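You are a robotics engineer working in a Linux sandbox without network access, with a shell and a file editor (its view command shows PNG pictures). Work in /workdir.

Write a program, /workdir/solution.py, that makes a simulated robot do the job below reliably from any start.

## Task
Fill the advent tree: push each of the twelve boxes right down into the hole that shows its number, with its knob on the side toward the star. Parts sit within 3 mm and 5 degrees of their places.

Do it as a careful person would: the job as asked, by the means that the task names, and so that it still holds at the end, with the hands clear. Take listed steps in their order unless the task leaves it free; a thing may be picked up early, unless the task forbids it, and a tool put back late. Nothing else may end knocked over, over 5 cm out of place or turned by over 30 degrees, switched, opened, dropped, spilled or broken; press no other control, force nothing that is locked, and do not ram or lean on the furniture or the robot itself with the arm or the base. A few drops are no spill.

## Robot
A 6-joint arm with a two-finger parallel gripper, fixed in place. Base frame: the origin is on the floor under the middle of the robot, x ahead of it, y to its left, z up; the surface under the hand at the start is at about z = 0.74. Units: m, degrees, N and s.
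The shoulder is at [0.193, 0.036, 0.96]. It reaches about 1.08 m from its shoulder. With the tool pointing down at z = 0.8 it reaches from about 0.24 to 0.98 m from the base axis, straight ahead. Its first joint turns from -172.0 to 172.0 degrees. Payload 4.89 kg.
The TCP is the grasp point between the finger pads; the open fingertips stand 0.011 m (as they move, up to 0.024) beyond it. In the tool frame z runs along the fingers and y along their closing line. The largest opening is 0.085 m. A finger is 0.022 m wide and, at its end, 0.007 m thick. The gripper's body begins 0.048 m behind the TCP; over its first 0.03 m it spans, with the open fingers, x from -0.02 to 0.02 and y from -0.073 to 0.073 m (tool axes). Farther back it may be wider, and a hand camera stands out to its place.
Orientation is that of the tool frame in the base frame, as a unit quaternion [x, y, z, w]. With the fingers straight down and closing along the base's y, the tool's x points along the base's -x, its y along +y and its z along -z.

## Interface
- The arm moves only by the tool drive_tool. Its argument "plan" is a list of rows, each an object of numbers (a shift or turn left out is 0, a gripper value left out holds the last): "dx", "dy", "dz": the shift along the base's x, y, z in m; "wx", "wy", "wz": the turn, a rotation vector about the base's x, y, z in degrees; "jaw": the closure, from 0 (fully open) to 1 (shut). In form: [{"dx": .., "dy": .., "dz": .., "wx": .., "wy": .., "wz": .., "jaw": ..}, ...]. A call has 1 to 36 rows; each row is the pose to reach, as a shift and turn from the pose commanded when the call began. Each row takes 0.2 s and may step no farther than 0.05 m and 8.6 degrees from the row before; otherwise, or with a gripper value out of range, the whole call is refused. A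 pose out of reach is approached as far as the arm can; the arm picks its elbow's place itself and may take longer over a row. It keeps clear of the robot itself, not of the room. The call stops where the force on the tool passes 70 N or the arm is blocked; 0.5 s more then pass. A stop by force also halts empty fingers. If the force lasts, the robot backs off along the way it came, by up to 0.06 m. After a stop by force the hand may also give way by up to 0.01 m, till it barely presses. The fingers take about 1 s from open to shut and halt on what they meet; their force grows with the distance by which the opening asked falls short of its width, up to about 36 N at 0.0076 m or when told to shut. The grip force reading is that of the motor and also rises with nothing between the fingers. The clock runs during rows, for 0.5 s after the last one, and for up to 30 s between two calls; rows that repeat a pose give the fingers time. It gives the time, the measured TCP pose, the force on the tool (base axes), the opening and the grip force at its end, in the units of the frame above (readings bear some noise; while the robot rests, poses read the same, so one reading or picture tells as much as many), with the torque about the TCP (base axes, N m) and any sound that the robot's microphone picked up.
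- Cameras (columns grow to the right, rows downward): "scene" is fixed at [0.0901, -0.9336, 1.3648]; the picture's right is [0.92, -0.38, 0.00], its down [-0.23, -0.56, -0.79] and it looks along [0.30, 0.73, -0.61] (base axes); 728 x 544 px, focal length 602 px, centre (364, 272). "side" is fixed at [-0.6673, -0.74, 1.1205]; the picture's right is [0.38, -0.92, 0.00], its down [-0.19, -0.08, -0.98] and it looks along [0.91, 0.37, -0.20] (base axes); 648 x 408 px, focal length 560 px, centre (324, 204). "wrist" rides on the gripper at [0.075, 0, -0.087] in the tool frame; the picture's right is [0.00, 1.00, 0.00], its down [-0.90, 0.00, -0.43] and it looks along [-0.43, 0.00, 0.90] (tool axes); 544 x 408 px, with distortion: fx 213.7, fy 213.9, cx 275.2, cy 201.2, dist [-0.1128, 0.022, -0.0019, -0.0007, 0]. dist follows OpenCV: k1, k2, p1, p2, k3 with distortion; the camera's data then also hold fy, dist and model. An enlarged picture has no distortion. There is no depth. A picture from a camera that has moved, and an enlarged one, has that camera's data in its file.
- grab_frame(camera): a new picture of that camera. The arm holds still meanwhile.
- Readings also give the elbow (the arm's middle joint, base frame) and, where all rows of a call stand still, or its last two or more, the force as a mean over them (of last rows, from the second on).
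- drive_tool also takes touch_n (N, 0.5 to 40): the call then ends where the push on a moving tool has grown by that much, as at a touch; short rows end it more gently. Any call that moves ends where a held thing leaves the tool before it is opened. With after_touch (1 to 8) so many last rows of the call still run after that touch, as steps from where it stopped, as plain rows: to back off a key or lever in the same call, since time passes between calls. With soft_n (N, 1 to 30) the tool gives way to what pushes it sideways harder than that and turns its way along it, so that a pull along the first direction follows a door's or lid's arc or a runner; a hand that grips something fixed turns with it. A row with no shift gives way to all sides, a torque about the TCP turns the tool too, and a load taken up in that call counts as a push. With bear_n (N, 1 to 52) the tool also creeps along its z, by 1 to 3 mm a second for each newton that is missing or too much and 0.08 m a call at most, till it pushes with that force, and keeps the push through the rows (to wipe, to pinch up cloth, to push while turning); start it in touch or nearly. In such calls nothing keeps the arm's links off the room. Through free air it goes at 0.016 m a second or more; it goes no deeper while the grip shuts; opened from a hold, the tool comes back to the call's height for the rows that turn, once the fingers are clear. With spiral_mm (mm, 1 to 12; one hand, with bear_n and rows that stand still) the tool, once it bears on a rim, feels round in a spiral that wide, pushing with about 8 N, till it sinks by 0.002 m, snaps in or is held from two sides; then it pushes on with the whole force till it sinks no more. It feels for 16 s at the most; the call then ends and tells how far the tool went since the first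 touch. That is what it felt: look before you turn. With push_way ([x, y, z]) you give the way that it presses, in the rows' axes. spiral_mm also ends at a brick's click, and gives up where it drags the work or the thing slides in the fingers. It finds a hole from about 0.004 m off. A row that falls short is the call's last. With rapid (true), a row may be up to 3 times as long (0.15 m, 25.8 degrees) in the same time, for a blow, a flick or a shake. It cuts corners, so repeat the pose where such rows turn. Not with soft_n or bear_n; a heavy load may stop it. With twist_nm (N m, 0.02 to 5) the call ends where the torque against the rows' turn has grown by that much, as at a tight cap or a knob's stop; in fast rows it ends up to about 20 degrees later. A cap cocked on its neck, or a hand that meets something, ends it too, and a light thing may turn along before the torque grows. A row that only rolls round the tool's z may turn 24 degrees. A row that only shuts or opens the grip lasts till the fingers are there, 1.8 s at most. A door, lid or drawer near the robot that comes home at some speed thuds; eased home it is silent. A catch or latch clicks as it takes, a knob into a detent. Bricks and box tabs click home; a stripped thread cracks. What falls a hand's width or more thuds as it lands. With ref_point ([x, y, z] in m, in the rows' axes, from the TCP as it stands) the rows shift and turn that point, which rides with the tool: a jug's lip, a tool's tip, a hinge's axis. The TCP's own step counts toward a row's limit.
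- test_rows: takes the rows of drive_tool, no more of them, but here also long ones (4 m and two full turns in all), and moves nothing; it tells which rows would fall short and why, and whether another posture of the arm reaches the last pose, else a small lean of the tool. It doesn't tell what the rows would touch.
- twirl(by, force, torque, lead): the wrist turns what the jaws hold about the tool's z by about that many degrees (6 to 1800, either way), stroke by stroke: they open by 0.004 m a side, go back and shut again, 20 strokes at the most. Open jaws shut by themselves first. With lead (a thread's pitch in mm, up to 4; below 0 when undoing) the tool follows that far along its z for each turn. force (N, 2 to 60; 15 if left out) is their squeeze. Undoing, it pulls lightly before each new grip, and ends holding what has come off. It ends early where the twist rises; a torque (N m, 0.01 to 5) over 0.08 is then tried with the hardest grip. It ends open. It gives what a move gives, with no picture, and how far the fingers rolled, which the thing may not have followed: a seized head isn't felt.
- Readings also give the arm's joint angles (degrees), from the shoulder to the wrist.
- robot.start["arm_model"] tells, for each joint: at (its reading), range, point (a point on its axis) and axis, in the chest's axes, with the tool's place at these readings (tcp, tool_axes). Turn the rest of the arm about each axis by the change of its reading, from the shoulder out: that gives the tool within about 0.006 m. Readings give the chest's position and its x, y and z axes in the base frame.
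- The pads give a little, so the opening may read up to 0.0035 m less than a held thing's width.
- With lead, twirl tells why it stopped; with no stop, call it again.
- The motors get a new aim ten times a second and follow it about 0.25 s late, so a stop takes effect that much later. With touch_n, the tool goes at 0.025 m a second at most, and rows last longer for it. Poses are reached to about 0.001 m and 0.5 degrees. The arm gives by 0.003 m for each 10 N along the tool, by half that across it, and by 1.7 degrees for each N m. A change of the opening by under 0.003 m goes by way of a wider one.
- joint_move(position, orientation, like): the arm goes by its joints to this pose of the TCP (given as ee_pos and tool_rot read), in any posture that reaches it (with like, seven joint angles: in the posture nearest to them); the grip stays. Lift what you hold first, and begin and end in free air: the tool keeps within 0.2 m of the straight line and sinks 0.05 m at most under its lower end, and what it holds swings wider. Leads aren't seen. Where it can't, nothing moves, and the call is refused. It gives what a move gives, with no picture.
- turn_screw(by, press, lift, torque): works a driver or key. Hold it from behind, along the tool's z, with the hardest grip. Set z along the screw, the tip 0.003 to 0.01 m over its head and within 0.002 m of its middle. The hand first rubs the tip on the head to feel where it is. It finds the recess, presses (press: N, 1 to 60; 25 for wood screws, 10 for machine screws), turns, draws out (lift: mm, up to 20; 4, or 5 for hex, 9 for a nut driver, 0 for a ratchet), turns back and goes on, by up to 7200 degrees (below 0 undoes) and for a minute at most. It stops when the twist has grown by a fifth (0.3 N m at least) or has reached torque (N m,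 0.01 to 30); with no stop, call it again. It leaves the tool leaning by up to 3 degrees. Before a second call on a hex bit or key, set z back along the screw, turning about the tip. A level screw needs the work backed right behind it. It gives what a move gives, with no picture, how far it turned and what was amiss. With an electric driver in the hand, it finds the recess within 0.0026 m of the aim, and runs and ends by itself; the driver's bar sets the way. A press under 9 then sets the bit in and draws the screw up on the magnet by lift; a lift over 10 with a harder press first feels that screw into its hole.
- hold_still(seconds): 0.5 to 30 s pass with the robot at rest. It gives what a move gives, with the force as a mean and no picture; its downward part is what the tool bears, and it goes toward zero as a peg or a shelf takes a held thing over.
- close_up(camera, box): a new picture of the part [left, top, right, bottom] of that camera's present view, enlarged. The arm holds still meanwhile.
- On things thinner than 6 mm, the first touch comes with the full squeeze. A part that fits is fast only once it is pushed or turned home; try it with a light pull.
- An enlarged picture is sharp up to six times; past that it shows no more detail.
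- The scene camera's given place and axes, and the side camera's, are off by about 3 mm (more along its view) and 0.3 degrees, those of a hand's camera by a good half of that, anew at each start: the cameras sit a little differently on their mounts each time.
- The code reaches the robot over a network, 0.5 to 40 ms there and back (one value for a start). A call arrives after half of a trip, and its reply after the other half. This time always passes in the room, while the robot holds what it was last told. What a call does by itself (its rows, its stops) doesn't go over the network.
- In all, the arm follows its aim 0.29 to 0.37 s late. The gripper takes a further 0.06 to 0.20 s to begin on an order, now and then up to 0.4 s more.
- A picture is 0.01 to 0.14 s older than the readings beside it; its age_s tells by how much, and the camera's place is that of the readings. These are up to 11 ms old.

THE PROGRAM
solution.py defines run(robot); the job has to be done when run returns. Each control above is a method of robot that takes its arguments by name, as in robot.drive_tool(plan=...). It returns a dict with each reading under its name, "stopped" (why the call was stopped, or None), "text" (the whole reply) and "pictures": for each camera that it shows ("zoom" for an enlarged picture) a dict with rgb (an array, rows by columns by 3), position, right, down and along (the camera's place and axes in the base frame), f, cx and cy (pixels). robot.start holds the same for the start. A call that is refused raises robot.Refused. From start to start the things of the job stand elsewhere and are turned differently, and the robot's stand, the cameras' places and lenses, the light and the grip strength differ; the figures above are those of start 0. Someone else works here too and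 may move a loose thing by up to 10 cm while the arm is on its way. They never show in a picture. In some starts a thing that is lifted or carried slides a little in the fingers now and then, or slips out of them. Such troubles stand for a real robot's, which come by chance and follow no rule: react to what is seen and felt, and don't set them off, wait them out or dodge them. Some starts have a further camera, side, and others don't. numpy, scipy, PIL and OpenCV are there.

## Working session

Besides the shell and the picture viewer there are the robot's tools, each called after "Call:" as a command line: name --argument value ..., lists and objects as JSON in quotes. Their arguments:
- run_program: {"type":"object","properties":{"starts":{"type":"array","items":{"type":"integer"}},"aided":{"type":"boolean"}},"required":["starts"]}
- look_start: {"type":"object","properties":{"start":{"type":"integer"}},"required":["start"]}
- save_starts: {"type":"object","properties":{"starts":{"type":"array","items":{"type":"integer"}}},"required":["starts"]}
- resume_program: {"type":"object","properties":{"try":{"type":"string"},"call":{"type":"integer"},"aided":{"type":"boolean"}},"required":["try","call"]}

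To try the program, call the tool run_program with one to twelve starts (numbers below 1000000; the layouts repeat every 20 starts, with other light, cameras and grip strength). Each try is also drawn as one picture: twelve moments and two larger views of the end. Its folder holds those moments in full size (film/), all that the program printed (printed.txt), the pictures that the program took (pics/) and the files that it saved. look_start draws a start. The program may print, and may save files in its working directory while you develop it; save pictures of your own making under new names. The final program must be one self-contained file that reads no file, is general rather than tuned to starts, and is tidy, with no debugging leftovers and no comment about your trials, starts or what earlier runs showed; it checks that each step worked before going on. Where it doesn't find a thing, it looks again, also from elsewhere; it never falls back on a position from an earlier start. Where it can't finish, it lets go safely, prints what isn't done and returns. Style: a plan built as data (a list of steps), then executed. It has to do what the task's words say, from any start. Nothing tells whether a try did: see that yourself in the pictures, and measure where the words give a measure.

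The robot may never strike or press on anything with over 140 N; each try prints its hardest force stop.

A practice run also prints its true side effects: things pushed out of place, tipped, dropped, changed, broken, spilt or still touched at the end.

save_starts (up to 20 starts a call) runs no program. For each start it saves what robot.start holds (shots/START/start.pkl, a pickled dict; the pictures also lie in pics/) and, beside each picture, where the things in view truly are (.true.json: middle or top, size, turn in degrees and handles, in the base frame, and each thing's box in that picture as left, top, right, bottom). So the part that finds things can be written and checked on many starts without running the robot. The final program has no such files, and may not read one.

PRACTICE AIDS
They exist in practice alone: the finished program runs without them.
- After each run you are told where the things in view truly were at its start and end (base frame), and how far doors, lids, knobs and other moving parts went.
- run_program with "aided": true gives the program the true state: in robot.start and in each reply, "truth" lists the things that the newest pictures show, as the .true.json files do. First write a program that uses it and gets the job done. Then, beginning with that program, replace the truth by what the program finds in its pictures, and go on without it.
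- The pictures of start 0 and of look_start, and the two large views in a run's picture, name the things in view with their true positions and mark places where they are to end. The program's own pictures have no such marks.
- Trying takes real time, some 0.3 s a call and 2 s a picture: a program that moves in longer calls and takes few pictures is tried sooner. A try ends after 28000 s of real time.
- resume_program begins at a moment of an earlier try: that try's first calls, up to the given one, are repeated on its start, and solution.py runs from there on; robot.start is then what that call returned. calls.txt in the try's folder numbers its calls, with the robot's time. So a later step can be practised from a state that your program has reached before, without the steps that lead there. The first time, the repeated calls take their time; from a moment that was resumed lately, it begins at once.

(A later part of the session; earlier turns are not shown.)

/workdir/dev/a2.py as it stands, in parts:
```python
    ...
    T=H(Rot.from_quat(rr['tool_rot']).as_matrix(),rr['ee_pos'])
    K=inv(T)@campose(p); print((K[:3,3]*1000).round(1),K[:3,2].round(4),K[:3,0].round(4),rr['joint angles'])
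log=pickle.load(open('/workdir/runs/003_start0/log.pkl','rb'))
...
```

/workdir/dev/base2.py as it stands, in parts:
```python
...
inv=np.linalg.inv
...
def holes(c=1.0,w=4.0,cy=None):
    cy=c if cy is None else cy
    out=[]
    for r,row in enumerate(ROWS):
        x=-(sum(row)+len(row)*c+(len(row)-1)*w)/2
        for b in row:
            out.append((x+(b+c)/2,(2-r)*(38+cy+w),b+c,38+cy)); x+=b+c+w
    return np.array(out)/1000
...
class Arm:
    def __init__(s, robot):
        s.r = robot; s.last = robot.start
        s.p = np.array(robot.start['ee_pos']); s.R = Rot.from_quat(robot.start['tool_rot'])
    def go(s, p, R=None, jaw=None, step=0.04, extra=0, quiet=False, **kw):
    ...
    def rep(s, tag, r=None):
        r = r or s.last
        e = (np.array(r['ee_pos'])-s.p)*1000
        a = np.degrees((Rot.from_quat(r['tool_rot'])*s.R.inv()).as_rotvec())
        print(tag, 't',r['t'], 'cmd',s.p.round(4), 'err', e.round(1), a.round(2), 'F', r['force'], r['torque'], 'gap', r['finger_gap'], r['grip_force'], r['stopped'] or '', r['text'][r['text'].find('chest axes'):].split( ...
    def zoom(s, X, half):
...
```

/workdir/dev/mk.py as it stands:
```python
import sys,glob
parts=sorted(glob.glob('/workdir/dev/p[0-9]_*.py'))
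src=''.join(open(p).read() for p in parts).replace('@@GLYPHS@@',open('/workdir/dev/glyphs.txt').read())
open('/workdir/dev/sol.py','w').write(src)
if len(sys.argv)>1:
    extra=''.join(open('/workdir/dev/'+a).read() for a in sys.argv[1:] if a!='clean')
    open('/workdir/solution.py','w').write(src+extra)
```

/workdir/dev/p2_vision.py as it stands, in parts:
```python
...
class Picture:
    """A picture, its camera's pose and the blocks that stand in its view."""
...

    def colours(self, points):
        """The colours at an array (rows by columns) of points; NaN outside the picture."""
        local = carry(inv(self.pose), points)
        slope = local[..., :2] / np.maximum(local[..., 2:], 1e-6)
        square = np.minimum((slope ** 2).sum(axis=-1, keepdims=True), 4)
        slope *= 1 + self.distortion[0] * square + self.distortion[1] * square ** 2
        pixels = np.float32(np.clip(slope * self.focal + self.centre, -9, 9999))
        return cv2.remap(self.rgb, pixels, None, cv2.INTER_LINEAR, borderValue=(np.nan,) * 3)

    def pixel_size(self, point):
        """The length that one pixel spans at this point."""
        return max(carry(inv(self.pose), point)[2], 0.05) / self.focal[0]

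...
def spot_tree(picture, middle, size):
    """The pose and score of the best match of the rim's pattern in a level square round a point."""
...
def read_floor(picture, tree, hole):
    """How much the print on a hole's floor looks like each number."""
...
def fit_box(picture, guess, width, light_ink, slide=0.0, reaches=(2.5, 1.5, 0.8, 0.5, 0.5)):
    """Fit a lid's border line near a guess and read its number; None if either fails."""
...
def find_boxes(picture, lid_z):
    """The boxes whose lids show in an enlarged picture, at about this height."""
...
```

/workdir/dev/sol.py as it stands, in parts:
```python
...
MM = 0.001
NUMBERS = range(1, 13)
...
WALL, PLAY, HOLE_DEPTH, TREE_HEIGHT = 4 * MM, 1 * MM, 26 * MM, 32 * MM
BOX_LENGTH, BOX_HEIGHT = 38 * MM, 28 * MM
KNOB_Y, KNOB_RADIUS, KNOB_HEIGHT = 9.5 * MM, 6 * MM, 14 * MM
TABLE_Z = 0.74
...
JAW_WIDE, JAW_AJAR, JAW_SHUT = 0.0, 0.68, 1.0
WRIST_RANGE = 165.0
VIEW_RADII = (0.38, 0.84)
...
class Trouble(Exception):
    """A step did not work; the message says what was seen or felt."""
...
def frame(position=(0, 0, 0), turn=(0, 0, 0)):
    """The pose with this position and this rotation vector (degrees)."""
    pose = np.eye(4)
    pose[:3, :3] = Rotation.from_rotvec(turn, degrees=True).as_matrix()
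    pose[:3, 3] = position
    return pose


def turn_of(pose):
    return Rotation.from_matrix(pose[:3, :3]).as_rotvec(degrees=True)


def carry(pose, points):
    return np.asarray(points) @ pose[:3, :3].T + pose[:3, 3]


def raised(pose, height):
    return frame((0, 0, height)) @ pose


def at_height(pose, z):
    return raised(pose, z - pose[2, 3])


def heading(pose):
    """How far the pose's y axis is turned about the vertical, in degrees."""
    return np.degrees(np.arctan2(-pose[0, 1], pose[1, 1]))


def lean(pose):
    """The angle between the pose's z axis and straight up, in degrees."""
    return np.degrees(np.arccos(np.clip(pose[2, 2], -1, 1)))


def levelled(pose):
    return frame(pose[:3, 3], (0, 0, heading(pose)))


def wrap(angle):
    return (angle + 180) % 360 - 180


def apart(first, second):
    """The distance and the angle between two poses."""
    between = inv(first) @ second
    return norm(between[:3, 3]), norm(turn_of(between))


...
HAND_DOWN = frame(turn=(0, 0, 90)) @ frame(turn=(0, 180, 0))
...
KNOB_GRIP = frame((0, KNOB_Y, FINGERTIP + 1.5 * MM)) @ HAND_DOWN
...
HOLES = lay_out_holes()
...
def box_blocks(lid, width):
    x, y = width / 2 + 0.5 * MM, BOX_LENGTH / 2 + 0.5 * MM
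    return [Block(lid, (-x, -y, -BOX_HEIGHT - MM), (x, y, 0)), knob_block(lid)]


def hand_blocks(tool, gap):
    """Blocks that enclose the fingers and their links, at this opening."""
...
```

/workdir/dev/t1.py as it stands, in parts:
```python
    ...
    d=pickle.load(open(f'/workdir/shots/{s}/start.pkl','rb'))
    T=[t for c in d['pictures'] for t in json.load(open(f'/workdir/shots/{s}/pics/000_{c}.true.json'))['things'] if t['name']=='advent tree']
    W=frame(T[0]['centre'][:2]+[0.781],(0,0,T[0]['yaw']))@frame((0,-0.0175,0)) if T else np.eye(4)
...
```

```bash
cd /workdir/dev; python3 - <<'EOF'
s=open('p2_vision.py').read()
a=s.index('    def colours(self, points):'); b=s.index('    def pixel_size')
s=s[:a]+'''    def pixels(self, local):
        """Where points that are given in the camera's frame fall in the picture."""
        slope = local[..., :2] / np.maximum(local[..., 2:], 1e-6)
        square = np.minimum((slope ** 2).sum(axis=-1, keepdims=True), 4)
        slope *= 1 + self.distortion[0] * square + self.distortion[1] * square ** 2
        return np.float32(np.clip(slope * self.focal + self.centre, -9, 9999))

    def colours(self, points):
        """The colours at an array (rows by columns) of points; NaN outside the picture."""
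        pixels = self.pixels(carry(inv(self.pose), points))
        return cv2.remap(self.rgb, pixels, None, cv2.INTER_LINEAR, borderValue=(np.nan,) * 3)

'''+s[b:]
open('p2_vision.py','w').write(s)
EOF
cat > p3_arm.py <<'EOF'
# ---------------------------------------------------------------- moving

class Arm:
    """The arm, its gripper and its camera."""

    def __init__(self, robot):
        self.robot, self.reading = robot, robot.start
        self.lens = Picture(robot.start["pictures"]["wrist"])
        self.camera = inv(self.pose) @ self.lens.given
        self.mount = np.eye(4)
        self.axis = np.array(robot.start["arm_model"]["point"][0][:2])
        x, y = self.pose[:2, 3] - self.axis
        first_joint = np.radians(robot.start["joint angles"][0])
        self.side_offset = y * np.cos(first_joint) - x * np.sin(first_joint)

    @property
    def pose(self):
        return frame(self.reading["ee_pos"], Rotation.from_quat(self.reading["tool_rot"]).as_rotvec(degrees=True))

    @property
    def gap(self):
        return self.reading["finger_gap"]

    def first_joint(self, pose):
        x, y = pose[:2, 3] - self.axis
        return np.degrees(np.arctan2(y, x) - np.arcsin(self.side_offset / max(np.hypot(x, y), 0.2)))

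    def last_joint(self, pose):
        """The wrist's angle at this pose, between -180 and 180 degrees."""
        swing = self.first_joint(pose) - self.first_joint(self.pose)
        return wrap(self.reading["joint angles"][-1] + swing - heading(pose) + heading(self.pose))

    def within_wrist_range(self, pose):
        """The pose, turned about the tool's axis as far as the wrist's stops ask for."""
        angle = self.last_joint(pose)
        return pose @ frame(turn=(0, 0, np.clip(angle, -WRIST_RANGE, WRIST_RANGE) - angle))

    def rows_to(self, target, pace):
        """Rows along a straight line to the target, round the way that the wrist allows."""
        start = self.pose
        spin = (self.reading["joint angles"][-1] + self.first_joint(target) - self.first_joint(start)
                - self.last_joint(target))
        shift = target[:3, 3] - start[:3, 3]
        swing = turn_of(frame(turn=(0, 0, -spin)) @ target @ inv(start))
        count = max(1, int(np.ceil(max(norm(shift) / pace, (abs(spin) + norm(swing)) / 8))))
        rows = []
        for share in np.arange(1, count + 1) / count:
            turn = turn_of(frame(turn=(0, 0, spin * share)) @ frame(turn=swing * share))
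            rows.append(dict(zip(("dx", "dy", "dz", "wx", "wy", "wz"), map(float, np.r_[shift * share, turn]))))
        return rows

    def move(self, target, pace=0.04, jaw=None, **options):
        """Go straight to a pose; gives the reason if the move was stopped."""
        for _ in range(8):
            rows = self.rows_to(target, pace)
            arrives = len(rows) <= 20
            rows = rows + rows[-1:] if arrives else rows[:20]
            if jaw is not None:
                rows[0] = dict(rows[0], jaw=jaw)
            self.reading = self.robot.drive_tool(plan=rows, **options)
            if arrives or self.reading["stopped"]:
                return self.reading["stopped"]
        return "the arm does not get nearer"

    def set_jaw(self, jaw):
        self.reading = self.robot.drive_tool(plan=[{"jaw": jaw}])

    def reaches(self, *poses):
        """Whether the arm can go through these poses."""
        self.robot.test_rows(plan=self.rows_to(poses[-1], 1.0)[-1:])
        return True

    def look(self, points):
        """An enlarged picture that takes in these points."""
        pixels = self.lens.pixels(carry(inv(self.pose @ self.camera @ self.mount), points)).reshape(-1, 2)
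        size = np.array(self.lens.rgb.shape[1::-1])
        low = np.clip(np.floor(pixels.min(axis=0)), 0, size - 40)
        high = np.clip(np.ceil(pixels.max(axis=0)), low + 40, size)
        reply = self.robot.close_up(camera="wrist", box=[int(edge) for edge in (*low, *high)])
        return Picture(reply["pictures"]["zoom"], self.mount, hand_blocks(self.pose, self.gap))


def patch(pose, width, length):
    """Points that span a rectangle round a pose's origin."""
    return carry(pose, np.array(list(product((-0.5, 0, 0.5), (-0.5, 0, 0.5), (0,)))) * (width, length, 0))


def spiral(rings):
    """Cells of a square lattice, ring by ring round its middle."""
    cells = product(range(-rings, rings + 1), repeat=2)
    return sorted(cells, key=lambda cell: (max(map(abs, cell)), np.arctan2(cell[1], cell[0])))


EOF
cat > p4_job.py <<'EOF'
# ---------------------------------------------------------------- the job

class Job:
    """What is known of the tree and the boxes, and the steps that work on them."""

    def __init__(self, robot):
        self.robot, self.arm = robot, Arm(robot)
        self.tree = None
        self.holes = {}
        self.boxes = {}
        self.last_seen = {}
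        self.seated = set()
        self.held = None

    # ---- places

    @property
    def travel_z(self):
        """The tool's height at which a held box clears every knob."""
        rim = TABLE_Z + 0.04 if self.tree is None else self.tree[2, 3]
        return rim + 0.082

    @property
    def loose_lid_z(self):
        return self.tree[2, 3] - TREE_HEIGHT + BOX_HEIGHT

    def seat(self, number):
        """The pose of a box that is right down in its hole."""
        hole = self.holes[number]
        return self.tree @ frame((hole.x, hole.y, BOX_HEIGHT - HOLE_DEPTH))

    def viewpoint(self, place, height, back=0.0, pitch=0.0):
        """The tool's pose with the camera this high over a place, and this far along its -y."""
        tool = levelled(place) @ frame(turn=(pitch, 0, 0)) @ HAND_DOWN
        tool[:3, 3] = carry(levelled(place), (0, -back, height)) - tool[:3, :3] @ self.arm.camera[:3, 3]
        radius = norm(tool[:2, 3])
        tool[:2, 3] *= np.clip(radius, *VIEW_RADII) / radius
        return self.arm.within_wrist_range(tool)

    def travel(self, target, jaw=None):
        """Go up, across and down to a pose."""
        high = max(self.travel_z, min(self.arm.pose[2, 3], target[2, 3]))
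        path = [at_height(self.arm.pose, high)] if self.arm.pose[2, 3] < high - 5 * MM else []
        path += [at_height(target, high)] if target[2, 3] < high - 12 * MM else []
        for pose in path + [target]:
            stopped = self.arm.move(pose, jaw=jaw if pose is target else None)
            if stopped:
                raise Trouble(f"the move was {stopped}")

    # ---- the tree

    def view_tree(self, guess, turn=0.0, pitch=0.0):
        """A picture of the whole tree from the side of its foot, or turned and pitched from there."""
        place = guess @ frame(turn=(0, 0, turn))
        self.travel(self.viewpoint(place, 0.24, 0.24 * np.tan(np.radians(22 + pitch)), pitch))
        return self.arm.look(patch(guess, 0.22, 0.24))

    def tree_guesses(self):
        """Rough poses of the tree: from the cameras as they stand, then from places round about."""
        middle = np.r_[self.arm.pose[:2, 3], self.travel_z - 0.082]
        for camera in ("wrist", "scene"):
            yield spot_tree(Picture(self.robot.grab_frame(camera=camera)["pictures"][camera]), middle, 1.2)
        bearing = np.degrees(np.arctan2(middle[1], middle[0]))
        for turn in (0, 30, -30, 60, -60):
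            place = frame(turn=(0, 0, bearing + turn - 90)) @ frame((0, 0.62, middle[2]))
            self.travel(self.viewpoint(place, 0.36, 0.1))
            picture = Picture(self.robot.grab_frame(camera="wrist")["pictures"]["wrist"])
            yield spot_tree(picture, place[:3, 3], 0.8)

    def find_tree(self):
        for guess in self.tree_guesses():
            if guess.support > 0.45:
                picture = self.view_tree(guess.pose)
                fit = fit_tree(picture, spot_tree(picture, guess.pose[:3, 3], 0.3).pose, level=False)
                if fit.support > 0.5 and lean(fit.pose) < 3:
                    self.tree = levelled(fit.pose)
                    return
        raise Trouble("no picture shows the tree")

    def calibrate(self):
        """Find how the hand's camera really sits, from views of the tree from several sides."""
        views = []
        for turn, pitch in ((0, 16), (60, 0), (0, -14), (-60, 0), (0, 0)):
            picture = self.view_tree(self.tree, turn, pitch)
            fit = fit_tree(picture, self.tree, level=False)
            if fit.support < 0.5:
                self.find_tree()
                raise Trouble("the tree was not where it had been seen")
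            views.append((picture.given, inv(picture.pose) @ fit.pose))

        def misfit(x):
            mount, tree = frame(x[:3], x[3:6]), frame(x[6:9], (0, 0, x[9])) @ self.tree
            gaps = [inv(tree) @ given @ mount @ seen for given, seen in views]
            return np.concatenate([np.r_[gap[:3, 3] / (0.2 * MM), turn_of(gap) / 0.06] for gap in gaps]
                                  + [x[:3] / (3 * MM), x[3:6] / 0.3])

        best = least_squares(misfit, np.zeros(10), x_scale=[MM] * 3 + [0.1] * 3 + [MM] * 3 + [0.1])
        if abs(best.fun[:-6]).max() > 6:
            raise Trouble("the views of the tree do not agree")
        self.arm.mount = frame(best.x[:3], best.x[3:6])
        self.tree = frame(best.x[6:9], (0, 0, best.x[9])) @ self.tree

    def seated_blocks(self):
        return [block for number in self.seated
                for block in box_blocks(self.seat(number), self.holes[number].width)]

    def follow_tree(self, picture, blocks=()):
        """The tree as this picture shows it; it is loose, so every look corrects its place."""
        fit = fit_tree(picture, self.tree, self.seated_blocks() + list(blocks))
        if fit.support < 0.45:
            return None
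        self.tree = at_height(levelled(fit.pose), self.tree[2, 3])
        return fit.pose

    def read_holes(self):
        scores = np.zeros((len(HOLES), len(NUMBERS)))
        for back, height in ((0.1, 0.24), (0.04, 0.28), (0.14, 0.3)):
            self.travel(self.viewpoint(self.tree, height, back))
            picture = self.arm.look(patch(self.tree, 0.22, 0.24))
            tree = self.follow_tree(picture)
            if tree is None:
                self.find_tree()
                raise Trouble("the tree was not where it had been seen")
            scores = np.maximum(scores, [read_floor(picture, tree, hole) for hole in HOLES])
            places, numbers = linear_sum_assignment(-scores)
            if scores[places, numbers].min() > 0.65:
                self.holes = {NUMBERS[number]: HOLES[place] for place, number in zip(places, numbers)}
                return
        raise Trouble("the numbers in the holes cannot be read")

    # ---- finding boxes

    def note(self, boxes):
        for box in boxes:
            if box.width == self.holes[box.number].width:
                self.boxes[box.number] = box
                self.last_seen[box.number] = box.pose

    def search(self, wanted, near):
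        """Look down on patch after patch round a place, till the wanted boxes have been seen."""
        middle = frame(np.r_[near[:2, 3], self.loose_lid_z], (0, 0, heading(self.tree)))
        for lattice, back in ((middle, 0.0), (middle @ frame((0.085, 0.055, 0), (0, 0, 0)), 0.08)):
            for column, row in spiral(2):
                if all(number in self.boxes for number in wanted):
                    return
                place = lattice @ frame((0.17 * column, 0.11 * row, 0))
                self.travel(self.viewpoint(place, 0.28, back))
                self.note(find_boxes(self.arm.look(patch(place, 0.24, 0.18)), self.loose_lid_z))
        missing = [number for number in wanted if number not in self.boxes]
        if missing:
            raise Trouble(f"no picture shows the boxes {missing}")

    def find_all_boxes(self):
        self.search(NUMBERS, self.tree)

    def grip_for(self, box):
        return self.arm.within_wrist_range(box.pose @ KNOB_GRIP)

    def approach(self, number):
        """Bring the open hand over a box's knob, and give the box as it is seen from there."""
        for _ in range(4):
            self.search([number], self.last_seen.get(number, self.tree))
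            box = self.boxes.pop(number)
            self.travel(self.grip_for(box) @ frame((0, 0, -0.052)), JAW_AJAR)
            picture = self.arm.look(patch(box.pose, box.width + 0.04, BOX_LENGTH + 0.03))
            seen = fit_box(picture, box.pose, box.width, box.light_ink, slide=4 * MM)
            self.note([seen] if seen else find_boxes(picture, box.pose[2, 3]))
            if number in self.boxes:
                distance, angle = apart(box.pose, self.boxes[number].pose)
                if distance < 8 * MM and angle < 10:
                    return self.boxes[number]
        raise Trouble("the box does not stay where it was seen")

    # ---- handling a box

    def holding(self):
        return self.held is not None and 0.006 < self.arm.gap < 0.016

    def see_held(self):
        """Measure how the box sits in the fingers, and give it as it hangs now."""
        if not self.holding():
            raise Trouble(f"the fingers hold no knob (opening {self.arm.gap / MM:.1f} mm)")
        guess = self.arm.pose @ self.held.pose
        picture = self.arm.look(patch(guess @ frame((0, -0.004, 0)), self.held.width + 0.016, 0.052))
        for drop, turn, tip in product((0, 5), (0, 10, -10, 22, -22), (0, 12, -12)):
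            knob = guess @ frame((0, KNOB_Y, -drop * MM), (tip, 0, turn))
            box = fit_box(picture, knob @ frame((0, -KNOB_Y, 0)), self.held.width, self.held.light_ink, 3 * MM)
            if box and box.number == self.held.number:
                self.held = box._replace(pose=inv(self.arm.pose) @ box.pose)
                return box
        raise Trouble("the box cannot be made out in the fingers")

    def pick(self, number):
        box = self.approach(number)
        grip = self.grip_for(box)
        self.arm.move(grip, pace=0.005, touch_n=5)
        if apart(self.arm.pose, grip)[0] > 1.2 * MM:
            self.arm.move(grip, pace=0.005, touch_n=5)
        if apart(self.arm.pose, grip)[0] > 3 * MM:
            raise Trouble("the fingers do not get round the knob")
        self.arm.set_jaw(JAW_SHUT)
        self.held = box._replace(pose=inv(self.arm.pose) @ box.pose)
        self.see_held()
        del self.boxes[number]
        self.seated.discard(number)

    def offset_from(self, target, box):
        """How far, at most, a lower corner of the box is sideways from where the target puts it."""
        corners = patch(frame((0, 0, -BOX_HEIGHT)), box.width, BOX_LENGTH)
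        return abs(carry(inv(target) @ box.pose, corners) - corners)[:, :2].max()

    def see_hole(self, number):
        """The held box and its seat, as they are seen from here."""
        box = self.see_held()
        picture = self.arm.look(patch(self.seat(number) @ frame((0, -0.02, 0)), 0.15, 0.11))
        tree = self.follow_tree(picture, box_blocks(box.pose, box.width))
        if tree is None:
            return box, None
        return box, tree @ inv(self.tree) @ self.seat(number)

    def line_up(self, number):
        """Hold the box just over its hole, square to it."""
        self.travel(at_height(self.seat(number) @ inv(self.held.pose), self.travel_z))
        for attempt in range(8):
            box, seat = self.see_hole(number)
            if seat is None:
                self.find_tree()
                self.travel(at_height(self.seat(number) @ inv(self.held.pose), self.travel_z))
                continue
            target = raised(seat, HOLE_DEPTH + 4 * MM)
            distance, angle = apart(target, box.pose)
            offset = self.offset_from(target, box)
            if distance < 2.5 * MM and angle < 0.8 and offset < (0.6 + 0.1 * attempt) * MM:
                return seat
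            if offset > 8 * MM:
                target = raised(seat, HOLE_DEPTH + 0.026)
            stopped = self.arm.move(target @ inv(self.held.pose), pace=0.01)
            if stopped:
                raise Trouble(f"the move was {stopped}")
        raise Trouble("the box does not line up with its hole")

    def push_home(self, number):
        for _ in range(4):
            self.line_up(number)
            self.arm.move(raised(self.arm.pose, -HOLE_DEPTH - 0.012), pace=0.004, touch_n=8)
            box, seat = self.see_hole(number)
            if seat is not None and (inv(seat) @ box.pose)[2, 3] < 0.8 * MM:
                return
        raise Trouble("the box does not go down into its hole")

    def let_go(self):
        self.arm.set_jaw(JAW_AJAR)
        self.held = None
        self.arm.move(at_height(self.arm.pose, max(self.travel_z, self.arm.pose[2, 3])), pace=0.02)

    def fill_hole(self, number):
        if number in self.seated:
            return
        self.pick(number)
        self.push_home(number)
        self.let_go()
        self.seated.add(number)

    def make_safe(self):
        """After trouble: set down what is held, open the hand and raise it."""
        if self.holding():
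            self.travel(raised(self.last_seen[self.held.number], 0.012) @ inv(self.held.pose))
            self.arm.move(raised(self.arm.pose, -0.02), pace=0.004, touch_n=4)
        elif self.held:
            self.last_seen[self.held.number] = self.arm.pose
            self.boxes.pop(self.held.number, None)
        self.let_go()

    def inspect(self):
        """See for every box that it shows its hole's number and sits right down in it."""
        good = set()
        for row in sorted({hole.y for hole in HOLES}):
            place = self.tree @ frame((0, row, 0))
            self.travel(self.viewpoint(place, 0.22, 0.06))
            picture = self.arm.look(patch(place, 0.21, 0.11))
            tree = self.follow_tree(picture)
            if tree is None:
                self.find_tree()
                raise Trouble("the tree was not where it had been seen")
            for number in (number for number, hole in self.holes.items() if hole.y == row):
                seat = tree @ inv(self.tree) @ self.seat(number)
                for light_ink in (True, False):
                    box = fit_box(picture, seat, self.holes[number].width, light_ink, 2 * MM, (1, 0.7, 0.5, 0.5))
                    if box and box.number == number and np.all(np.less(apart(seat, box.pose), (2 * MM, 3))):
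                        good.add(number)
        self.seated = good

    def withdraw(self):
        self.travel(self.viewpoint(self.tree, 0.3, 0.1), JAW_WIDE)


# ---------------------------------------------------------------- the plan

Step = namedtuple("Step", "title action arguments tries vital", defaults=((), 3, False))


def build_plan():
    fill = [Step(f"put box {number} into its hole", Job.fill_hole, (number,), 5) for number in NUMBERS]
    check = [Step("check every box", Job.inspect)]
    return [Step("find the tree", Job.find_tree, vital=True),
            Step("calibrate the hand's camera", Job.calibrate, vital=True),
            Step("read the numbers in the holes", Job.read_holes, vital=True),
            Step("find the boxes", Job.find_all_boxes, tries=1),
            *fill, *check, *fill,
            Step("withdraw the hand", Job.withdraw)]


def execute(job, step):
    for _ in range(step.tries):
        try:
            step.action(job, *step.arguments)
            return True
        except (Trouble, job.robot.Refused) as trouble:
            print(f"{step.title}: {trouble}")
            job.make_safe()
    return False


def run(robot):
    job = Job(robot)
    for step in build_plan():
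        if not execute(job, step) and step.vital:
            break
    missing = [number for number in NUMBERS if number not in job.seated]
    print(f"Not done: the boxes {missing} are not in their holes." if missing
          else "Done: all twelve boxes sit right down in their holes.")
EOF
cat > trace.py <<'EOF'


# ==== development tracing ====
import pickle, time, traceback
np.set_printoptions(suppress=True, linewidth=200, precision=2)
_LOG = []
def _s(M): return str(np.r_[M[:3,3]*1000, turn_of(M)])
class _Rec:
    def __init__(s, r): s.r = r; s.start = r.start; s.Refused = r.Refused; _LOG.append(('start', {}, s._strip(r.start)))
    def _strip(s, rep):
        rep = dict(rep)
        if rep.get('pictures'):
            rep['pictures'] = {c: dict(p, rgb=cv2.imencode('.png', p['rgb'], [cv2.IMWRITE_PNG_COMPRESSION, 1])[1]) for c, p in rep['pictures'].items()}
        return rep
    def __getattr__(s, name):
        def call(**k):
            rep = getattr(s.r, name)(**k); _LOG.append((name, k, s._strip(rep)))
            if name == 'test_rows': print('   #%d test_rows' % (len(_LOG)-1), {a: b for a, b in rep.items() if a != 'pictures'})
            if 'ee_pos' in rep:
                tail = rep['text'][rep['text'].find('chest axes'):].split('\n')[1:]
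                tail += [l for l in rep['text'].split('\n') if 'sound' in l or 'hear' in l]
                if rep['stopped'] or tail or abs(np.array(rep['force'])).max() > 4:
                    print('   #%d t=%s' % (len(_LOG)-1, rep['t']), rep['stopped'], tail, 'F', rep['force'], 'gap', rep['finger_gap'], rep['ee_pos'])
            return rep
        return call
def _wrap(cls, name, after):
    f = getattr(cls, name)
    def g(self, *a, **k):
        r = f(self, *a, **k); after(self, r, *a); return r
    setattr(cls, name, g)
_t0 = time.time()
def _n(): return '#%d' % (len(_LOG)-1)
_wrap(Job, 'find_tree', lambda j, r: print(_n(), 'tree', _s(j.tree)))
_wrap(Job, 'calibrate', lambda j, r: print(_n(), 'mount', _s(j.arm.mount), 'tree', _s(j.tree)))
_wrap(Job, 'read_holes', lambda j, r: print(_n(), 'holes', [HOLES.index(j.holes[n])+1 for n in NUMBERS]))
_wrap(Job, 'note', lambda j, r, bs: bs and print('  ', _n(), 'saw', ' '.join('%d:%s l%.0f h%.0f s%.2f' % (b.number, (b.pose[:3,3]*1000).round(), lean(b.pose), heading(b.pose), b.score) for b in bs)))
_wrap(Job, 'pick', lambda j, r, n: print(_n(), 'picked', n, 't', j.arm.reading['t'], 'real %.0f' % (time.time()-_t0), 'q6', j.arm.reading['joint angles'][-1], 'gap', j.arm.gap, 'hand', _s(KNOB_GRIP @ j.held.pose)))
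_wrap(Job, 'see_hole', lambda j, r, n: print('  ', _n(), 'rel', None if r[1] is None else _s(inv(r[1]) @ r[0].pose), 'hand', _s(KNOB_GRIP @ j.held.pose), 's%.2f' % r[0].score, 'tree', (j.tree[:2,3]*1000).round(1), '%.2f' % heading(j.tree), 'sup %.2f' % _sup[0]))
_wrap(Job, 'inspect', lambda j, r: print(_n(), 'seated', sorted(j.seated)))
_sup = [0]
_ft = fit_tree
def fit_tree(*a, **k):
    r = _ft(*a, **k); _sup[0] = r.support; return r
_run = run
def run(robot):
    try:
        _run(_Rec(robot))
    except Exception:
        traceback.print_exc(); print(traceback.format_exc())
    finally:
        print('real %.0f s' % (time.time()-_t0))
        if not getattr(robot, 'replay', False): pickle.dump(_LOG, open('log.pkl', 'wb'))
EOF
python3 mk.py trace.py
```

```text
(no output)
```

Call:
run_program --starts '[0]'

```text
start 0: the program ran to its end; ended at 349 s after 332 calls; force stops 0; side effects: none; picture: runs/006_start0/film.png
truly, at the start (base frame, m): day one box middle [0.497, -0.51, 0.77], turned -60.0 degrees; day two box middle [0.684, 0.012, 0.77], turned 102.0 degrees; day three box middle [0.282, -0.51, 0.77], turned -154.0 degrees; day four box middle [0.578, -0.049, 0.77], turned 51.0 degrees; day five box middle [0.841, -0.184, 0.77], turned -56.0 degrees; day six box middle [0.435, -0.424, 0.77], turned 147.0 degrees; day seven box middle [0.72, -0.175, 0.77], turned 104.0 degrees; day eight box middle [0.342, -0.605, 0.77], turned -18.0 degrees; day nine box middle [0.759, -0.098, 0.77], turned -1.0 degrees; day ten box middle [0.281, -0.327, 0.77], turned 152.0 degrees; day eleven box middle [0.794, -0.285, 0.77], turned 151.0 degrees; day twelve box middle [0.388, -0.37, 0.77], turned -113.0 degrees; advent tree middle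 [0.536, -0.316, 0.765], turned -135.0 degrees; advent project board middle [0.53, -0.311, 0.744], turned -135.0 degrees
truly, at the end (base frame, m): day one box middle [0.583, -0.364, 0.776], turned -135.0 degrees; day two box middle [0.571, -0.317, 0.776], turned -135.0 degrees; day three box middle [0.536, -0.351, 0.776], turned -135.0 degrees; day four box middle [0.558, -0.268, 0.776], turned -135.0 degrees; day five box middle [0.524, -0.303, 0.776], turned -135.0 degrees; day six box middle [0.488, -0.339, 0.776], turned -135.0 degrees; day seven box middle [0.542, -0.224, 0.776], turned -135.0 degrees; day eight box middle [0.506, -0.259, 0.776], turned -135.0 degrees; day nine box middle [0.479, -0.287, 0.776], turned -135.0 degrees; day ten box middle [0.444, -0.322, 0.776], turned -135.0 degrees; day eleven box middle [0.479, -0.225, 0.776], turned -135.0 degrees; day twelve box middle [0.445, -0.261, 0.776], turned -135.0 degrees; advent tree middle [0.535, -0.316, 0.765], turned -135.0 degrees; advent project board middle [0.53, -0.311, 0.744], turned -135.0 degrees
135.03 sup 0.98
   #287 t=314.4 stopped in row 10: the force on the tool changed by as much as was asked; the commanded pose now lies on the row's line, as far along as the tool got ["stopped in row 10: the force on the tool changed by as much as was asked; the commanded pose now lies on the row's line, as far along as the tool got"] F [0.5, -0.8, 0.5] gap 0.0112 [0.4865, -0.2328, 0.8091]
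   #289 rel [ 0.08 -0.28  0.   -0.3   0.11  0.2 ] hand [ 0.19 -0.31  0.56  0.12 -0.33  0.05] s0.98 tree [ 522.9 -304.1] -135.18 sup 0.94
   #293 saw 12:[ 388. -370.  778.] l0 h-113 s0.98
#296 picked 12 t 323.6 real 486 q6 -40.6 gap 0.0117 hand [ 0.25 -0.67  0.1   0.06 -0.15 -0.23]
   #300 rel [-0.15 -0.25 54.5   0.05 -0.16 -0.28] hand [ 0.2  -0.41 -0.08  0.14 -0.11 -0.24] s0.98 tree [ 522.9 -303.8] -134.99 sup 0.87
   #303 rel [-0.3   0.43 29.05  0.06 -0.19 -0.21] hand [ 0.48 -0.4  -0.18  0.15 -0.14 -0.21] s0.98 tree [ 522.9 -303.8] -135.03 sup 0.93
   #304 t=329.6 stopped in row 4: the force on the tool changed by as much as was asked; the commanded pose now lies on the row's line, as far along as the tool got ["stopped in row 4: the force on the tool changed by as much as was asked; the commanded pose now lies on the row's line, as far along as the tool got"] F [-1.2, 0.2, -1.0] gap 0.0117 [0.4523, -0.2684, 0.8341]
   #306 rel [ 0.61  0.74 24.61 -0.11  0.03 -0.1 ] hand [ 0.18 -0.78  0.03 -0.01  0.08 -0.21] s0.98 tree [ 522.9 -303.8] -135.04 sup 0.81
   #310 rel [ 0.4   0.53 54.16  0.03 -0.06  0.32] hand [-0.03 -0.85 -0.07  0.12 -0.01 -0.17] s0.98 tree [ 522.9 -303.3] -135.01 sup 0.94
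   #313 rel [ 0.4   0.6  30.62  0.36  0.15 -0.18] hand [ 0.29 -0.38 -0.23  0.18 -0.03 -0.15] s0.98 tree [ 522.9 -303.6] -135.00 sup 0.92
   #316 rel [ 0.46  0.49 29.93 -0.14 -0.   -0.15] hand [ 0.33 -0.65  0.05  0.1  -0.02 -0.15] s0.98 tree [ 523.  -303.8] -135.03 sup 0.80
   #317 t=337.3 stopped in row 10: the force on the tool changed by as much as was asked; the commanded pose now lies on the row's line, as far along as the tool got ["stopped in row 10: the force on the tool changed by as much as was asked; the commanded pose now lies on the row's line, as far along as the tool got"] F [0.6, 0.3, 1.3] gap 0.0117 [0.4522, -0.2676, 0.8099]
   #319 rel [ 0.19  0.39 -0.08 -0.08 -0.01 -0.3 ] hand [ 0.31 -0.31 -0.42  0.16 -0.03 -0.14] s0.98 tree [ 523.1 -303.7] -134.87 sup 0.85
#331 seated [1, 2, 3, 4, 5, 6, 7, 8, 9, 10, 11, 12]
Done: all twelve boxes sit right down in their holes.
real 545 s
```

```bash
cd /workdir; ls; ls dev runs; wc -l dev/p*.py; cat dev/mk.py; cat dev/trace.py
```

```text
dev
m1.png
pics
runs
shots
solution.py
start0
dev:
a1.py
a2.py
a3.py
a4.py
a5.py
a6.py
a7.py
base.py
base2.py
bobs.pkl
bobs2.pkl
geo.py
glyphs.pkl
glyphs.txt
mk.py
mont.py
p1_model.py
p2_vision.py
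p3_arm.py
p4_job.py
sol.py
t1.py
t2.py
tobs.pkl
trace.py

runs:
002_start0
003_start0
004_start0
005_start0
006_start0
  222 dev/p1_model.py
  280 dev/p2_vision.py
   93 dev/p3_arm.py
  331 dev/p4_job.py
  926 total
import sys,glob
parts=sorted(glob.glob('/workdir/dev/p[0-9]_*.py'))
src=''.join(open(p).read() for p in parts).replace('@@GLYPHS@@',open('/workdir/dev/glyphs.txt').read())
open('/workdir/dev/sol.py','w').write(src)
if len(sys.argv)>1:
    extra=''.join(open('/workdir/dev/'+a).read() for a in sys.argv[1:] if a!='clean')
    open('/workdir/solution.py','w').write(src+extra)


# ==== development tracing ====
import pickle, time, traceback
np.set_printoptions(suppress=True, linewidth=200, precision=2)
_LOG = []
def _s(M): return str(np.r_[M[:3,3]*1000, turn_of(M)])
class _Rec:
    def __init__(s, r): s.r = r; s.start = r.start; s.Refused = r.Refused; _LOG.append(('start', {}, s._strip(r.start)))
    def _strip(s, rep):
        rep = dict(rep)
        if rep.get('pictures'):
            rep['pictures'] = {c: dict(p, rgb=cv2.imencode('.png', p['rgb'], [cv2.IMWRITE_PNG_COMPRESSION, 1])[1]) for c, p in rep['pictures'].items()}
        return rep
    def __getattr__(s, name):
        def call(**k):
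            rep = getattr(s.r, name)(**k); _LOG.append((name, k, s._strip(rep)))
            if name == 'test_rows': print('   #%d test_rows' % (len(_LOG)-1), {a: b for a, b in rep.items() if a != 'pictures'})
            if 'ee_pos' in rep:
                tail = rep['text'][rep['text'].find('chest axes'):].split('\n')[1:]
                tail += [l for l in rep['text'].split('\n') if 'sound' in l or 'hear' in l]
                if rep['stopped'] or tail or abs(np.array(rep['force'])).max() > 4:
                    print('   #%d t=%s' % (len(_LOG)-1, rep['t']), rep['stopped'], tail, 'F', rep['force'], 'gap', rep['finger_gap'], rep['ee_pos'])
            return rep
        return call
def _wrap(cls, name, after):
    f = getattr(cls, name)
    def g(self, *a, **k):
        r = f(self, *a, **k); after(self, r, *a); return r
    setattr(cls, name, g)
_t0 = time.time()
def _n(): return '#%d' % (len(_LOG)-1)
_wrap(Job, 'find_tree', lambda j, r: print(_n(), 'tree', _s(j.tree)))
_wrap(Job, 'calibrate', lambda j, r: print(_n(), 'mount', _s(j.arm.mount), 'tree', _s(j.tree)))
_wrap(Job, 'read_holes', lambda j, r: print(_n(), 'holes', [HOLES.index(j.holes[n])+1 for n in NUMBERS]))
_wrap(Job, 'note', lambda j, r, bs: bs and print('  ', _n(), 'saw', ' '.join('%d:%s l%.0f h%.0f s%.2f' % (b.number, (b.pose[:3,3]*1000).round(), lean(b.pose), heading(b.pose), b.score) for b in bs)))
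_wrap(Job, 'pick', lambda j, r, n: print(_n(), 'picked', n, 't', j.arm.reading['t'], 'real %.0f' % (time.time()-_t0), 'q6', j.arm.reading['joint angles'][-1], 'gap', j.arm.gap, 'hand', _s(KNOB_GRIP @ j.held.pose)))
_wrap(Job, 'see_hole', lambda j, r, n: print('  ', _n(), 'rel', None if r[1] is None else _s(inv(r[1]) @ r[0].pose), 'hand', _s(KNOB_GRIP @ j.held.pose), 's%.2f' % r[0].score, 'tree', (j.tree[:2,3]*1000).round(1), '%.2f' % heading(j.tree), 'sup %.2f' % _sup[0]))
_wrap(Job, 'inspect', lambda j, r: print(_n(), 'seated', sorted(j.seated)))
_sup = [0]
_ft = fit_tree
def fit_tree(*a, **k):
    r = _ft(*a, **k); _sup[0] = r.support; return r
_run = run
def run(robot):
    try:
        _run(_Rec(robot))
    except Exception:
        traceback.print_exc(); print(traceback.format_exc())
    finally:
        print('real %.0f s' % (time.time()-_t0))
        if not getattr(robot, 'replay', False): pickle.dump(_LOG, open('log.pkl', 'wb'))
```

```bash
cd /workdir; cat dev/p1_model.py dev/p3_arm.py
```

```text
"""Fill the advent tree: push each numbered box into the hole that shows its number.

Poses are 4 x 4 matrices in the base frame, lengths are metres. The tree's frame lies on the rim,
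in the middle of the middle hole, with y toward the star. A box's frame lies in the middle of its
lid, with y toward the knob. So a box sits right when its axes are those of the tree.
"""
from collections import namedtuple
from itertools import product

import cv2
import numpy as np
from numpy.linalg import inv, norm
from scipy.ndimage import gaussian_filter1d
from scipy.optimize import least_squares, linear_sum_assignment
from scipy.spatial.transform import Rotation

MM = 0.001
NUMBERS = range(1, 13)

# The tree: the widths of the boxes that its rows take, from the star down.
ROWS = ((56,), (44, 44), (34, 56, 34), (56, 34, 34, 56), (44, 44))
WALL, PLAY, HOLE_DEPTH, TREE_HEIGHT = 4 * MM, 1 * MM, 26 * MM, 32 * MM
BOX_LENGTH, BOX_HEIGHT = 38 * MM, 28 * MM
KNOB_Y, KNOB_RADIUS, KNOB_HEIGHT = 9.5 * MM, 6 * MM, 14 * MM
TABLE_Z = 0.74

# The hand.
FINGERTIP = 24 * MM
JAW_WIDE, JAW_AJAR, JAW_SHUT = 0.0, 0.68, 1.0
WRIST_RANGE = 165.0
VIEW_RADII = (0.38, 0.84)

GLYPH_SHEET = """
@@GLYPHS@@
"""


class Trouble(Exception):
    """A step did not work; the message says what was seen or felt."""


# ---------------------------------------------------------------- poses

def frame(position=(0, 0, 0), turn=(0, 0, 0)):
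    """The pose with this position and this rotation vector (degrees)."""
    pose = np.eye(4)
    pose[:3, :3] = Rotation.from_rotvec(turn, degrees=True).as_matrix()
    pose[:3, 3] = position
    return pose


def turn_of(pose):
    return Rotation.from_matrix(pose[:3, :3]).as_rotvec(degrees=True)


def carry(pose, points):
    return np.asarray(points) @ pose[:3, :3].T + pose[:3, 3]


def raised(pose, height):
    return frame((0, 0, height)) @ pose


def at_height(pose, z):
    return raised(pose, z - pose[2, 3])


def heading(pose):
    """How far the pose's y axis is turned about the vertical, in degrees."""
    return np.degrees(np.arctan2(-pose[0, 1], pose[1, 1]))


def lean(pose):
    """The angle between the pose's z axis and straight up, in degrees."""
    return np.degrees(np.arccos(np.clip(pose[2, 2], -1, 1)))


def levelled(pose):
    return frame(pose[:3, 3], (0, 0, heading(pose)))


def wrap(angle):
    return (angle + 180) % 360 - 180


def apart(first, second):
    """The distance and the angle between two poses."""
    between = inv(first) @ second
    return norm(between[:3, 3]), norm(turn_of(between))


# The tool pointing down, its fingers closing along x and its camera on the side of -y.
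HAND_DOWN = frame(turn=(0, 0, 90)) @ frame(turn=(0, 180, 0))
# The tool's pose in the frame of a box that it holds by the knob.
KNOB_GRIP = frame((0, KNOB_Y, FINGERTIP + 1.5 * MM)) @ HAND_DOWN


# ---------------------------------------------------------------- shapes

Hole = namedtuple("Hole", "x y width")
Block = namedtuple("Block", "pose low high")
Outline = namedtuple("Outline", "points normals")
Fit = namedtuple("Fit", "pose support")
Box = namedtuple("Box", "number pose width light_ink score")


def lay_out_holes():
    holes = []
    for row, widths in enumerate(ROWS):
        pitches = np.array(widths) * MM + PLAY + WALL
        middles = np.cumsum(pitches) - pitches / 2 - pitches.sum() / 2
        y = (len(ROWS) // 2 - row) * (BOX_LENGTH + PLAY + WALL)
        holes += [Hole(x, y, width * MM) for x, width in zip(middles, widths)]
    return holes


HOLES = lay_out_holes()


def over_hole(points, hole, margin=0.0):
    return ((abs(points[..., 0] - hole.x) < (hole.width + PLAY) / 2 + margin)
            & (abs(points[..., 1] - hole.y) < (BOX_LENGTH + PLAY) / 2 + margin))


def over_holes(points, margin=0.0):
    return np.any([over_hole(points, hole, margin) for hole in HOLES], axis=0)


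def rectangle(x, y, width, length, spacing):
    """Points along a rectangle's sides, clear of its corners, with their outward normals."""
    points, normals = [], []
    half = np.array([width, length, 0]) / 2
    for axis, side in product((0, 1), (-1, 1)):
        normal, along = side * np.eye(3)[axis], np.eye(3)[1 - axis]
        reach = half[1 - axis] - 2 * MM
        for place in np.linspace(-reach, reach, int(2 * reach / spacing) + 1):
            points.append((x, y, 0) + normal * half + along * place)
            normals.append(normal)
    return Outline(np.array(points), np.array(normals))


def rim_outline():
    """The edges of the tree's rim, with normals that point off the rim."""
    points, normals = [], []
    for hole in HOLES:
        width, length = hole.width + PLAY, BOX_LENGTH + PLAY
        inner = rectangle(hole.x, hole.y, width, length, 3 * MM)
        outer = rectangle(hole.x, hole.y, width + 2 * WALL, length + 2 * WALL, 3 * MM)
        free = ~over_holes(outer.points + outer.normals * 2 * MM, WALL + MM)
        points += [inner.points, outer.points[free]]
        normals += [-inner.normals, outer.normals[free]]
    return Outline(np.vstack(points), np.vstack(normals))


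RIM = rim_outline()


def border_size(width):
    """The width and length of the line that is printed round a lid."""
    return np.array([width, BOX_LENGTH]) * 0.903 - 0.4 * MM


def knob_block(lid):
    reach = KNOB_RADIUS + 0.5 * MM
    return Block(lid, (-reach, KNOB_Y - reach, 0), (reach, KNOB_Y + reach, KNOB_HEIGHT + 0.5 * MM))


def box_blocks(lid, width):
    x, y = width / 2 + 0.5 * MM, BOX_LENGTH / 2 + 0.5 * MM
    return [Block(lid, (-x, -y, -BOX_HEIGHT - MM), (x, y, 0)), knob_block(lid)]


def hand_blocks(tool, gap):
    """Blocks that enclose the fingers and their links, at this opening."""
    tip = FINGERTIP + MM - 13 * MM * (gap / 0.085) ** 3
    blocks = []
    for side in (tool, tool @ frame(turn=(0, 0, 180))):
        blocks += [Block(side, (-0.012, gap / 2 - MM, -0.02), (0.012, gap / 2 + 0.008, tip)),
                   Block(side, (-0.009, gap / 2, -0.02), (0.009, gap / 2 + 0.017, tip - 0.004)),
                   Block(side, (-0.021, gap / 2 - MM, -0.06), (0.021, 0.075, tip - 0.036))]
    return blocks


def hidden(points, eye, blocks):
    """Which points lie behind one of the blocks, as seen from the eye."""
    behind = np.zeros(points.shape[:-1], bool)
    for block in blocks:
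        start = carry(inv(block.pose), eye)
        ray = carry(inv(block.pose), points) - start + 1e-12
        cuts = np.array([(block.low - start) / ray, (block.high - start) / ray])
        enter, leave = cuts.min(axis=0).max(axis=-1), cuts.max(axis=0).min(axis=-1)
        behind |= (enter < leave) & (enter < 1) & (leave > 0)
    return behind


def grid(width, length, step):
    """Points of the plane z = 0 round the origin, in the order of a picture's pixels."""
    x = np.arange(-round(width / 2 / step), round(width / 2 / step) + 1) * step
    y = np.arange(round(length / 2 / step), -round(length / 2 / step) - 1, -1) * step
    return np.stack(np.broadcast_arrays(x, y[:, None], 0.0), axis=-1)


def read_glyphs():
    glyphs = []
    for band in GLYPH_SHEET.strip().split("\n\n"):
        for rows in zip(*(line.split() for line in band.splitlines())):
            glyphs.append(np.float32([[".+#".index(mark) / 2 for mark in row] for row in rows]))
    return glyphs


GLYPHS = read_glyphs()


def numeral(number, points, height):
    """How much ink lies at these points when the number is printed round the origin."""
    sheet = np.hstack([GLYPHS[int(digit)] for digit in str(number)])
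    rows, columns = sheet.shape
    u = points[..., 0] / height * rows * 1.03 + (columns - 1) / 2
    v = -points[..., 1] / height * rows + (rows - 1) / 2
    return cv2.remap(sheet, np.float32(u), np.float32(v), cv2.INTER_LINEAR)


# ---------------------------------------------------------------- moving

class Arm:
    """The arm, its gripper and its camera."""

    def __init__(self, robot):
        self.robot, self.reading = robot, robot.start
        self.lens = Picture(robot.start["pictures"]["wrist"])
        self.camera = inv(self.pose) @ self.lens.given
        self.mount = np.eye(4)
        self.axis = np.array(robot.start["arm_model"]["point"][0][:2])
        x, y = self.pose[:2, 3] - self.axis
        first_joint = np.radians(robot.start["joint angles"][0])
        self.side_offset = y * np.cos(first_joint) - x * np.sin(first_joint)

    @property
    def pose(self):
        return frame(self.reading["ee_pos"], Rotation.from_quat(self.reading["tool_rot"]).as_rotvec(degrees=True))

    @property
    def gap(self):
        return self.reading["finger_gap"]

    def first_joint(self, pose):
        x, y = pose[:2, 3] - self.axis
        return np.degrees(np.arctan2(y, x) - np.arcsin(self.side_offset / max(np.hypot(x, y), 0.2)))

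    def last_joint(self, pose):
        """The wrist's angle at this pose, between -180 and 180 degrees."""
        swing = self.first_joint(pose) - self.first_joint(self.pose)
        return wrap(self.reading["joint angles"][-1] + swing - heading(pose) + heading(self.pose))

    def within_wrist_range(self, pose):
        """The pose, turned about the tool's axis as far as the wrist's stops ask for."""
        angle = self.last_joint(pose)
        return pose @ frame(turn=(0, 0, np.clip(angle, -WRIST_RANGE, WRIST_RANGE) - angle))

    def rows_to(self, target, pace):
        """Rows along a straight line to the target, round the way that the wrist allows."""
        start = self.pose
        spin = (self.reading["joint angles"][-1] + self.first_joint(target) - self.first_joint(start)
                - self.last_joint(target))
        shift = target[:3, 3] - start[:3, 3]
        swing = turn_of(frame(turn=(0, 0, -spin)) @ target @ inv(start))
        count = max(1, int(np.ceil(max(norm(shift) / pace, (abs(spin) + norm(swing)) / 8))))
        rows = []
        for share in np.arange(1, count + 1) / count:
            turn = turn_of(frame(turn=(0, 0, spin * share)) @ frame(turn=swing * share))
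            rows.append(dict(zip(("dx", "dy", "dz", "wx", "wy", "wz"), map(float, np.r_[shift * share, turn]))))
        return rows

    def move(self, target, pace=0.04, jaw=None, **options):
        """Go straight to a pose; gives the reason if the move was stopped."""
        for _ in range(8):
            rows = self.rows_to(target, pace)
            arrives = len(rows) <= 20
            rows = rows + rows[-1:] if arrives else rows[:20]
            if jaw is not None:
                rows[0] = dict(rows[0], jaw=jaw)
            self.reading = self.robot.drive_tool(plan=rows, **options)
            if arrives or self.reading["stopped"]:
                return self.reading["stopped"]
        return "the arm does not get nearer"

    def set_jaw(self, jaw):
        self.reading = self.robot.drive_tool(plan=[{"jaw": jaw}])

    def reaches(self, *poses):
        """Whether the arm can go through these poses."""
        self.robot.test_rows(plan=self.rows_to(poses[-1], 1.0)[-1:])
        return True

    def look(self, points):
        """An enlarged picture that takes in these points."""
        pixels = self.lens.pixels(carry(inv(self.pose @ self.camera @ self.mount), points)).reshape(-1, 2)
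        size = np.array(self.lens.rgb.shape[1::-1])
        low = np.clip(np.floor(pixels.min(axis=0)), 0, size - 40)
        high = np.clip(np.ceil(pixels.max(axis=0)), low + 40, size)
        reply = self.robot.close_up(camera="wrist", box=[int(edge) for edge in (*low, *high)])
        return Picture(reply["pictures"]["zoom"], self.mount, hand_blocks(self.pose, self.gap))


def patch(pose, width, length):
    """Points that span a rectangle round a pose's origin."""
    return carry(pose, np.array(list(product((-0.5, 0, 0.5), (-0.5, 0, 0.5), (0,)))) * (width, length, 0))


def spiral(rings):
    """Cells of a square lattice, ring by ring round its middle."""
    cells = product(range(-rings, rings + 1), repeat=2)
    return sorted(cells, key=lambda cell: (max(map(abs, cell)), np.arctan2(cell[1], cell[0])))
```

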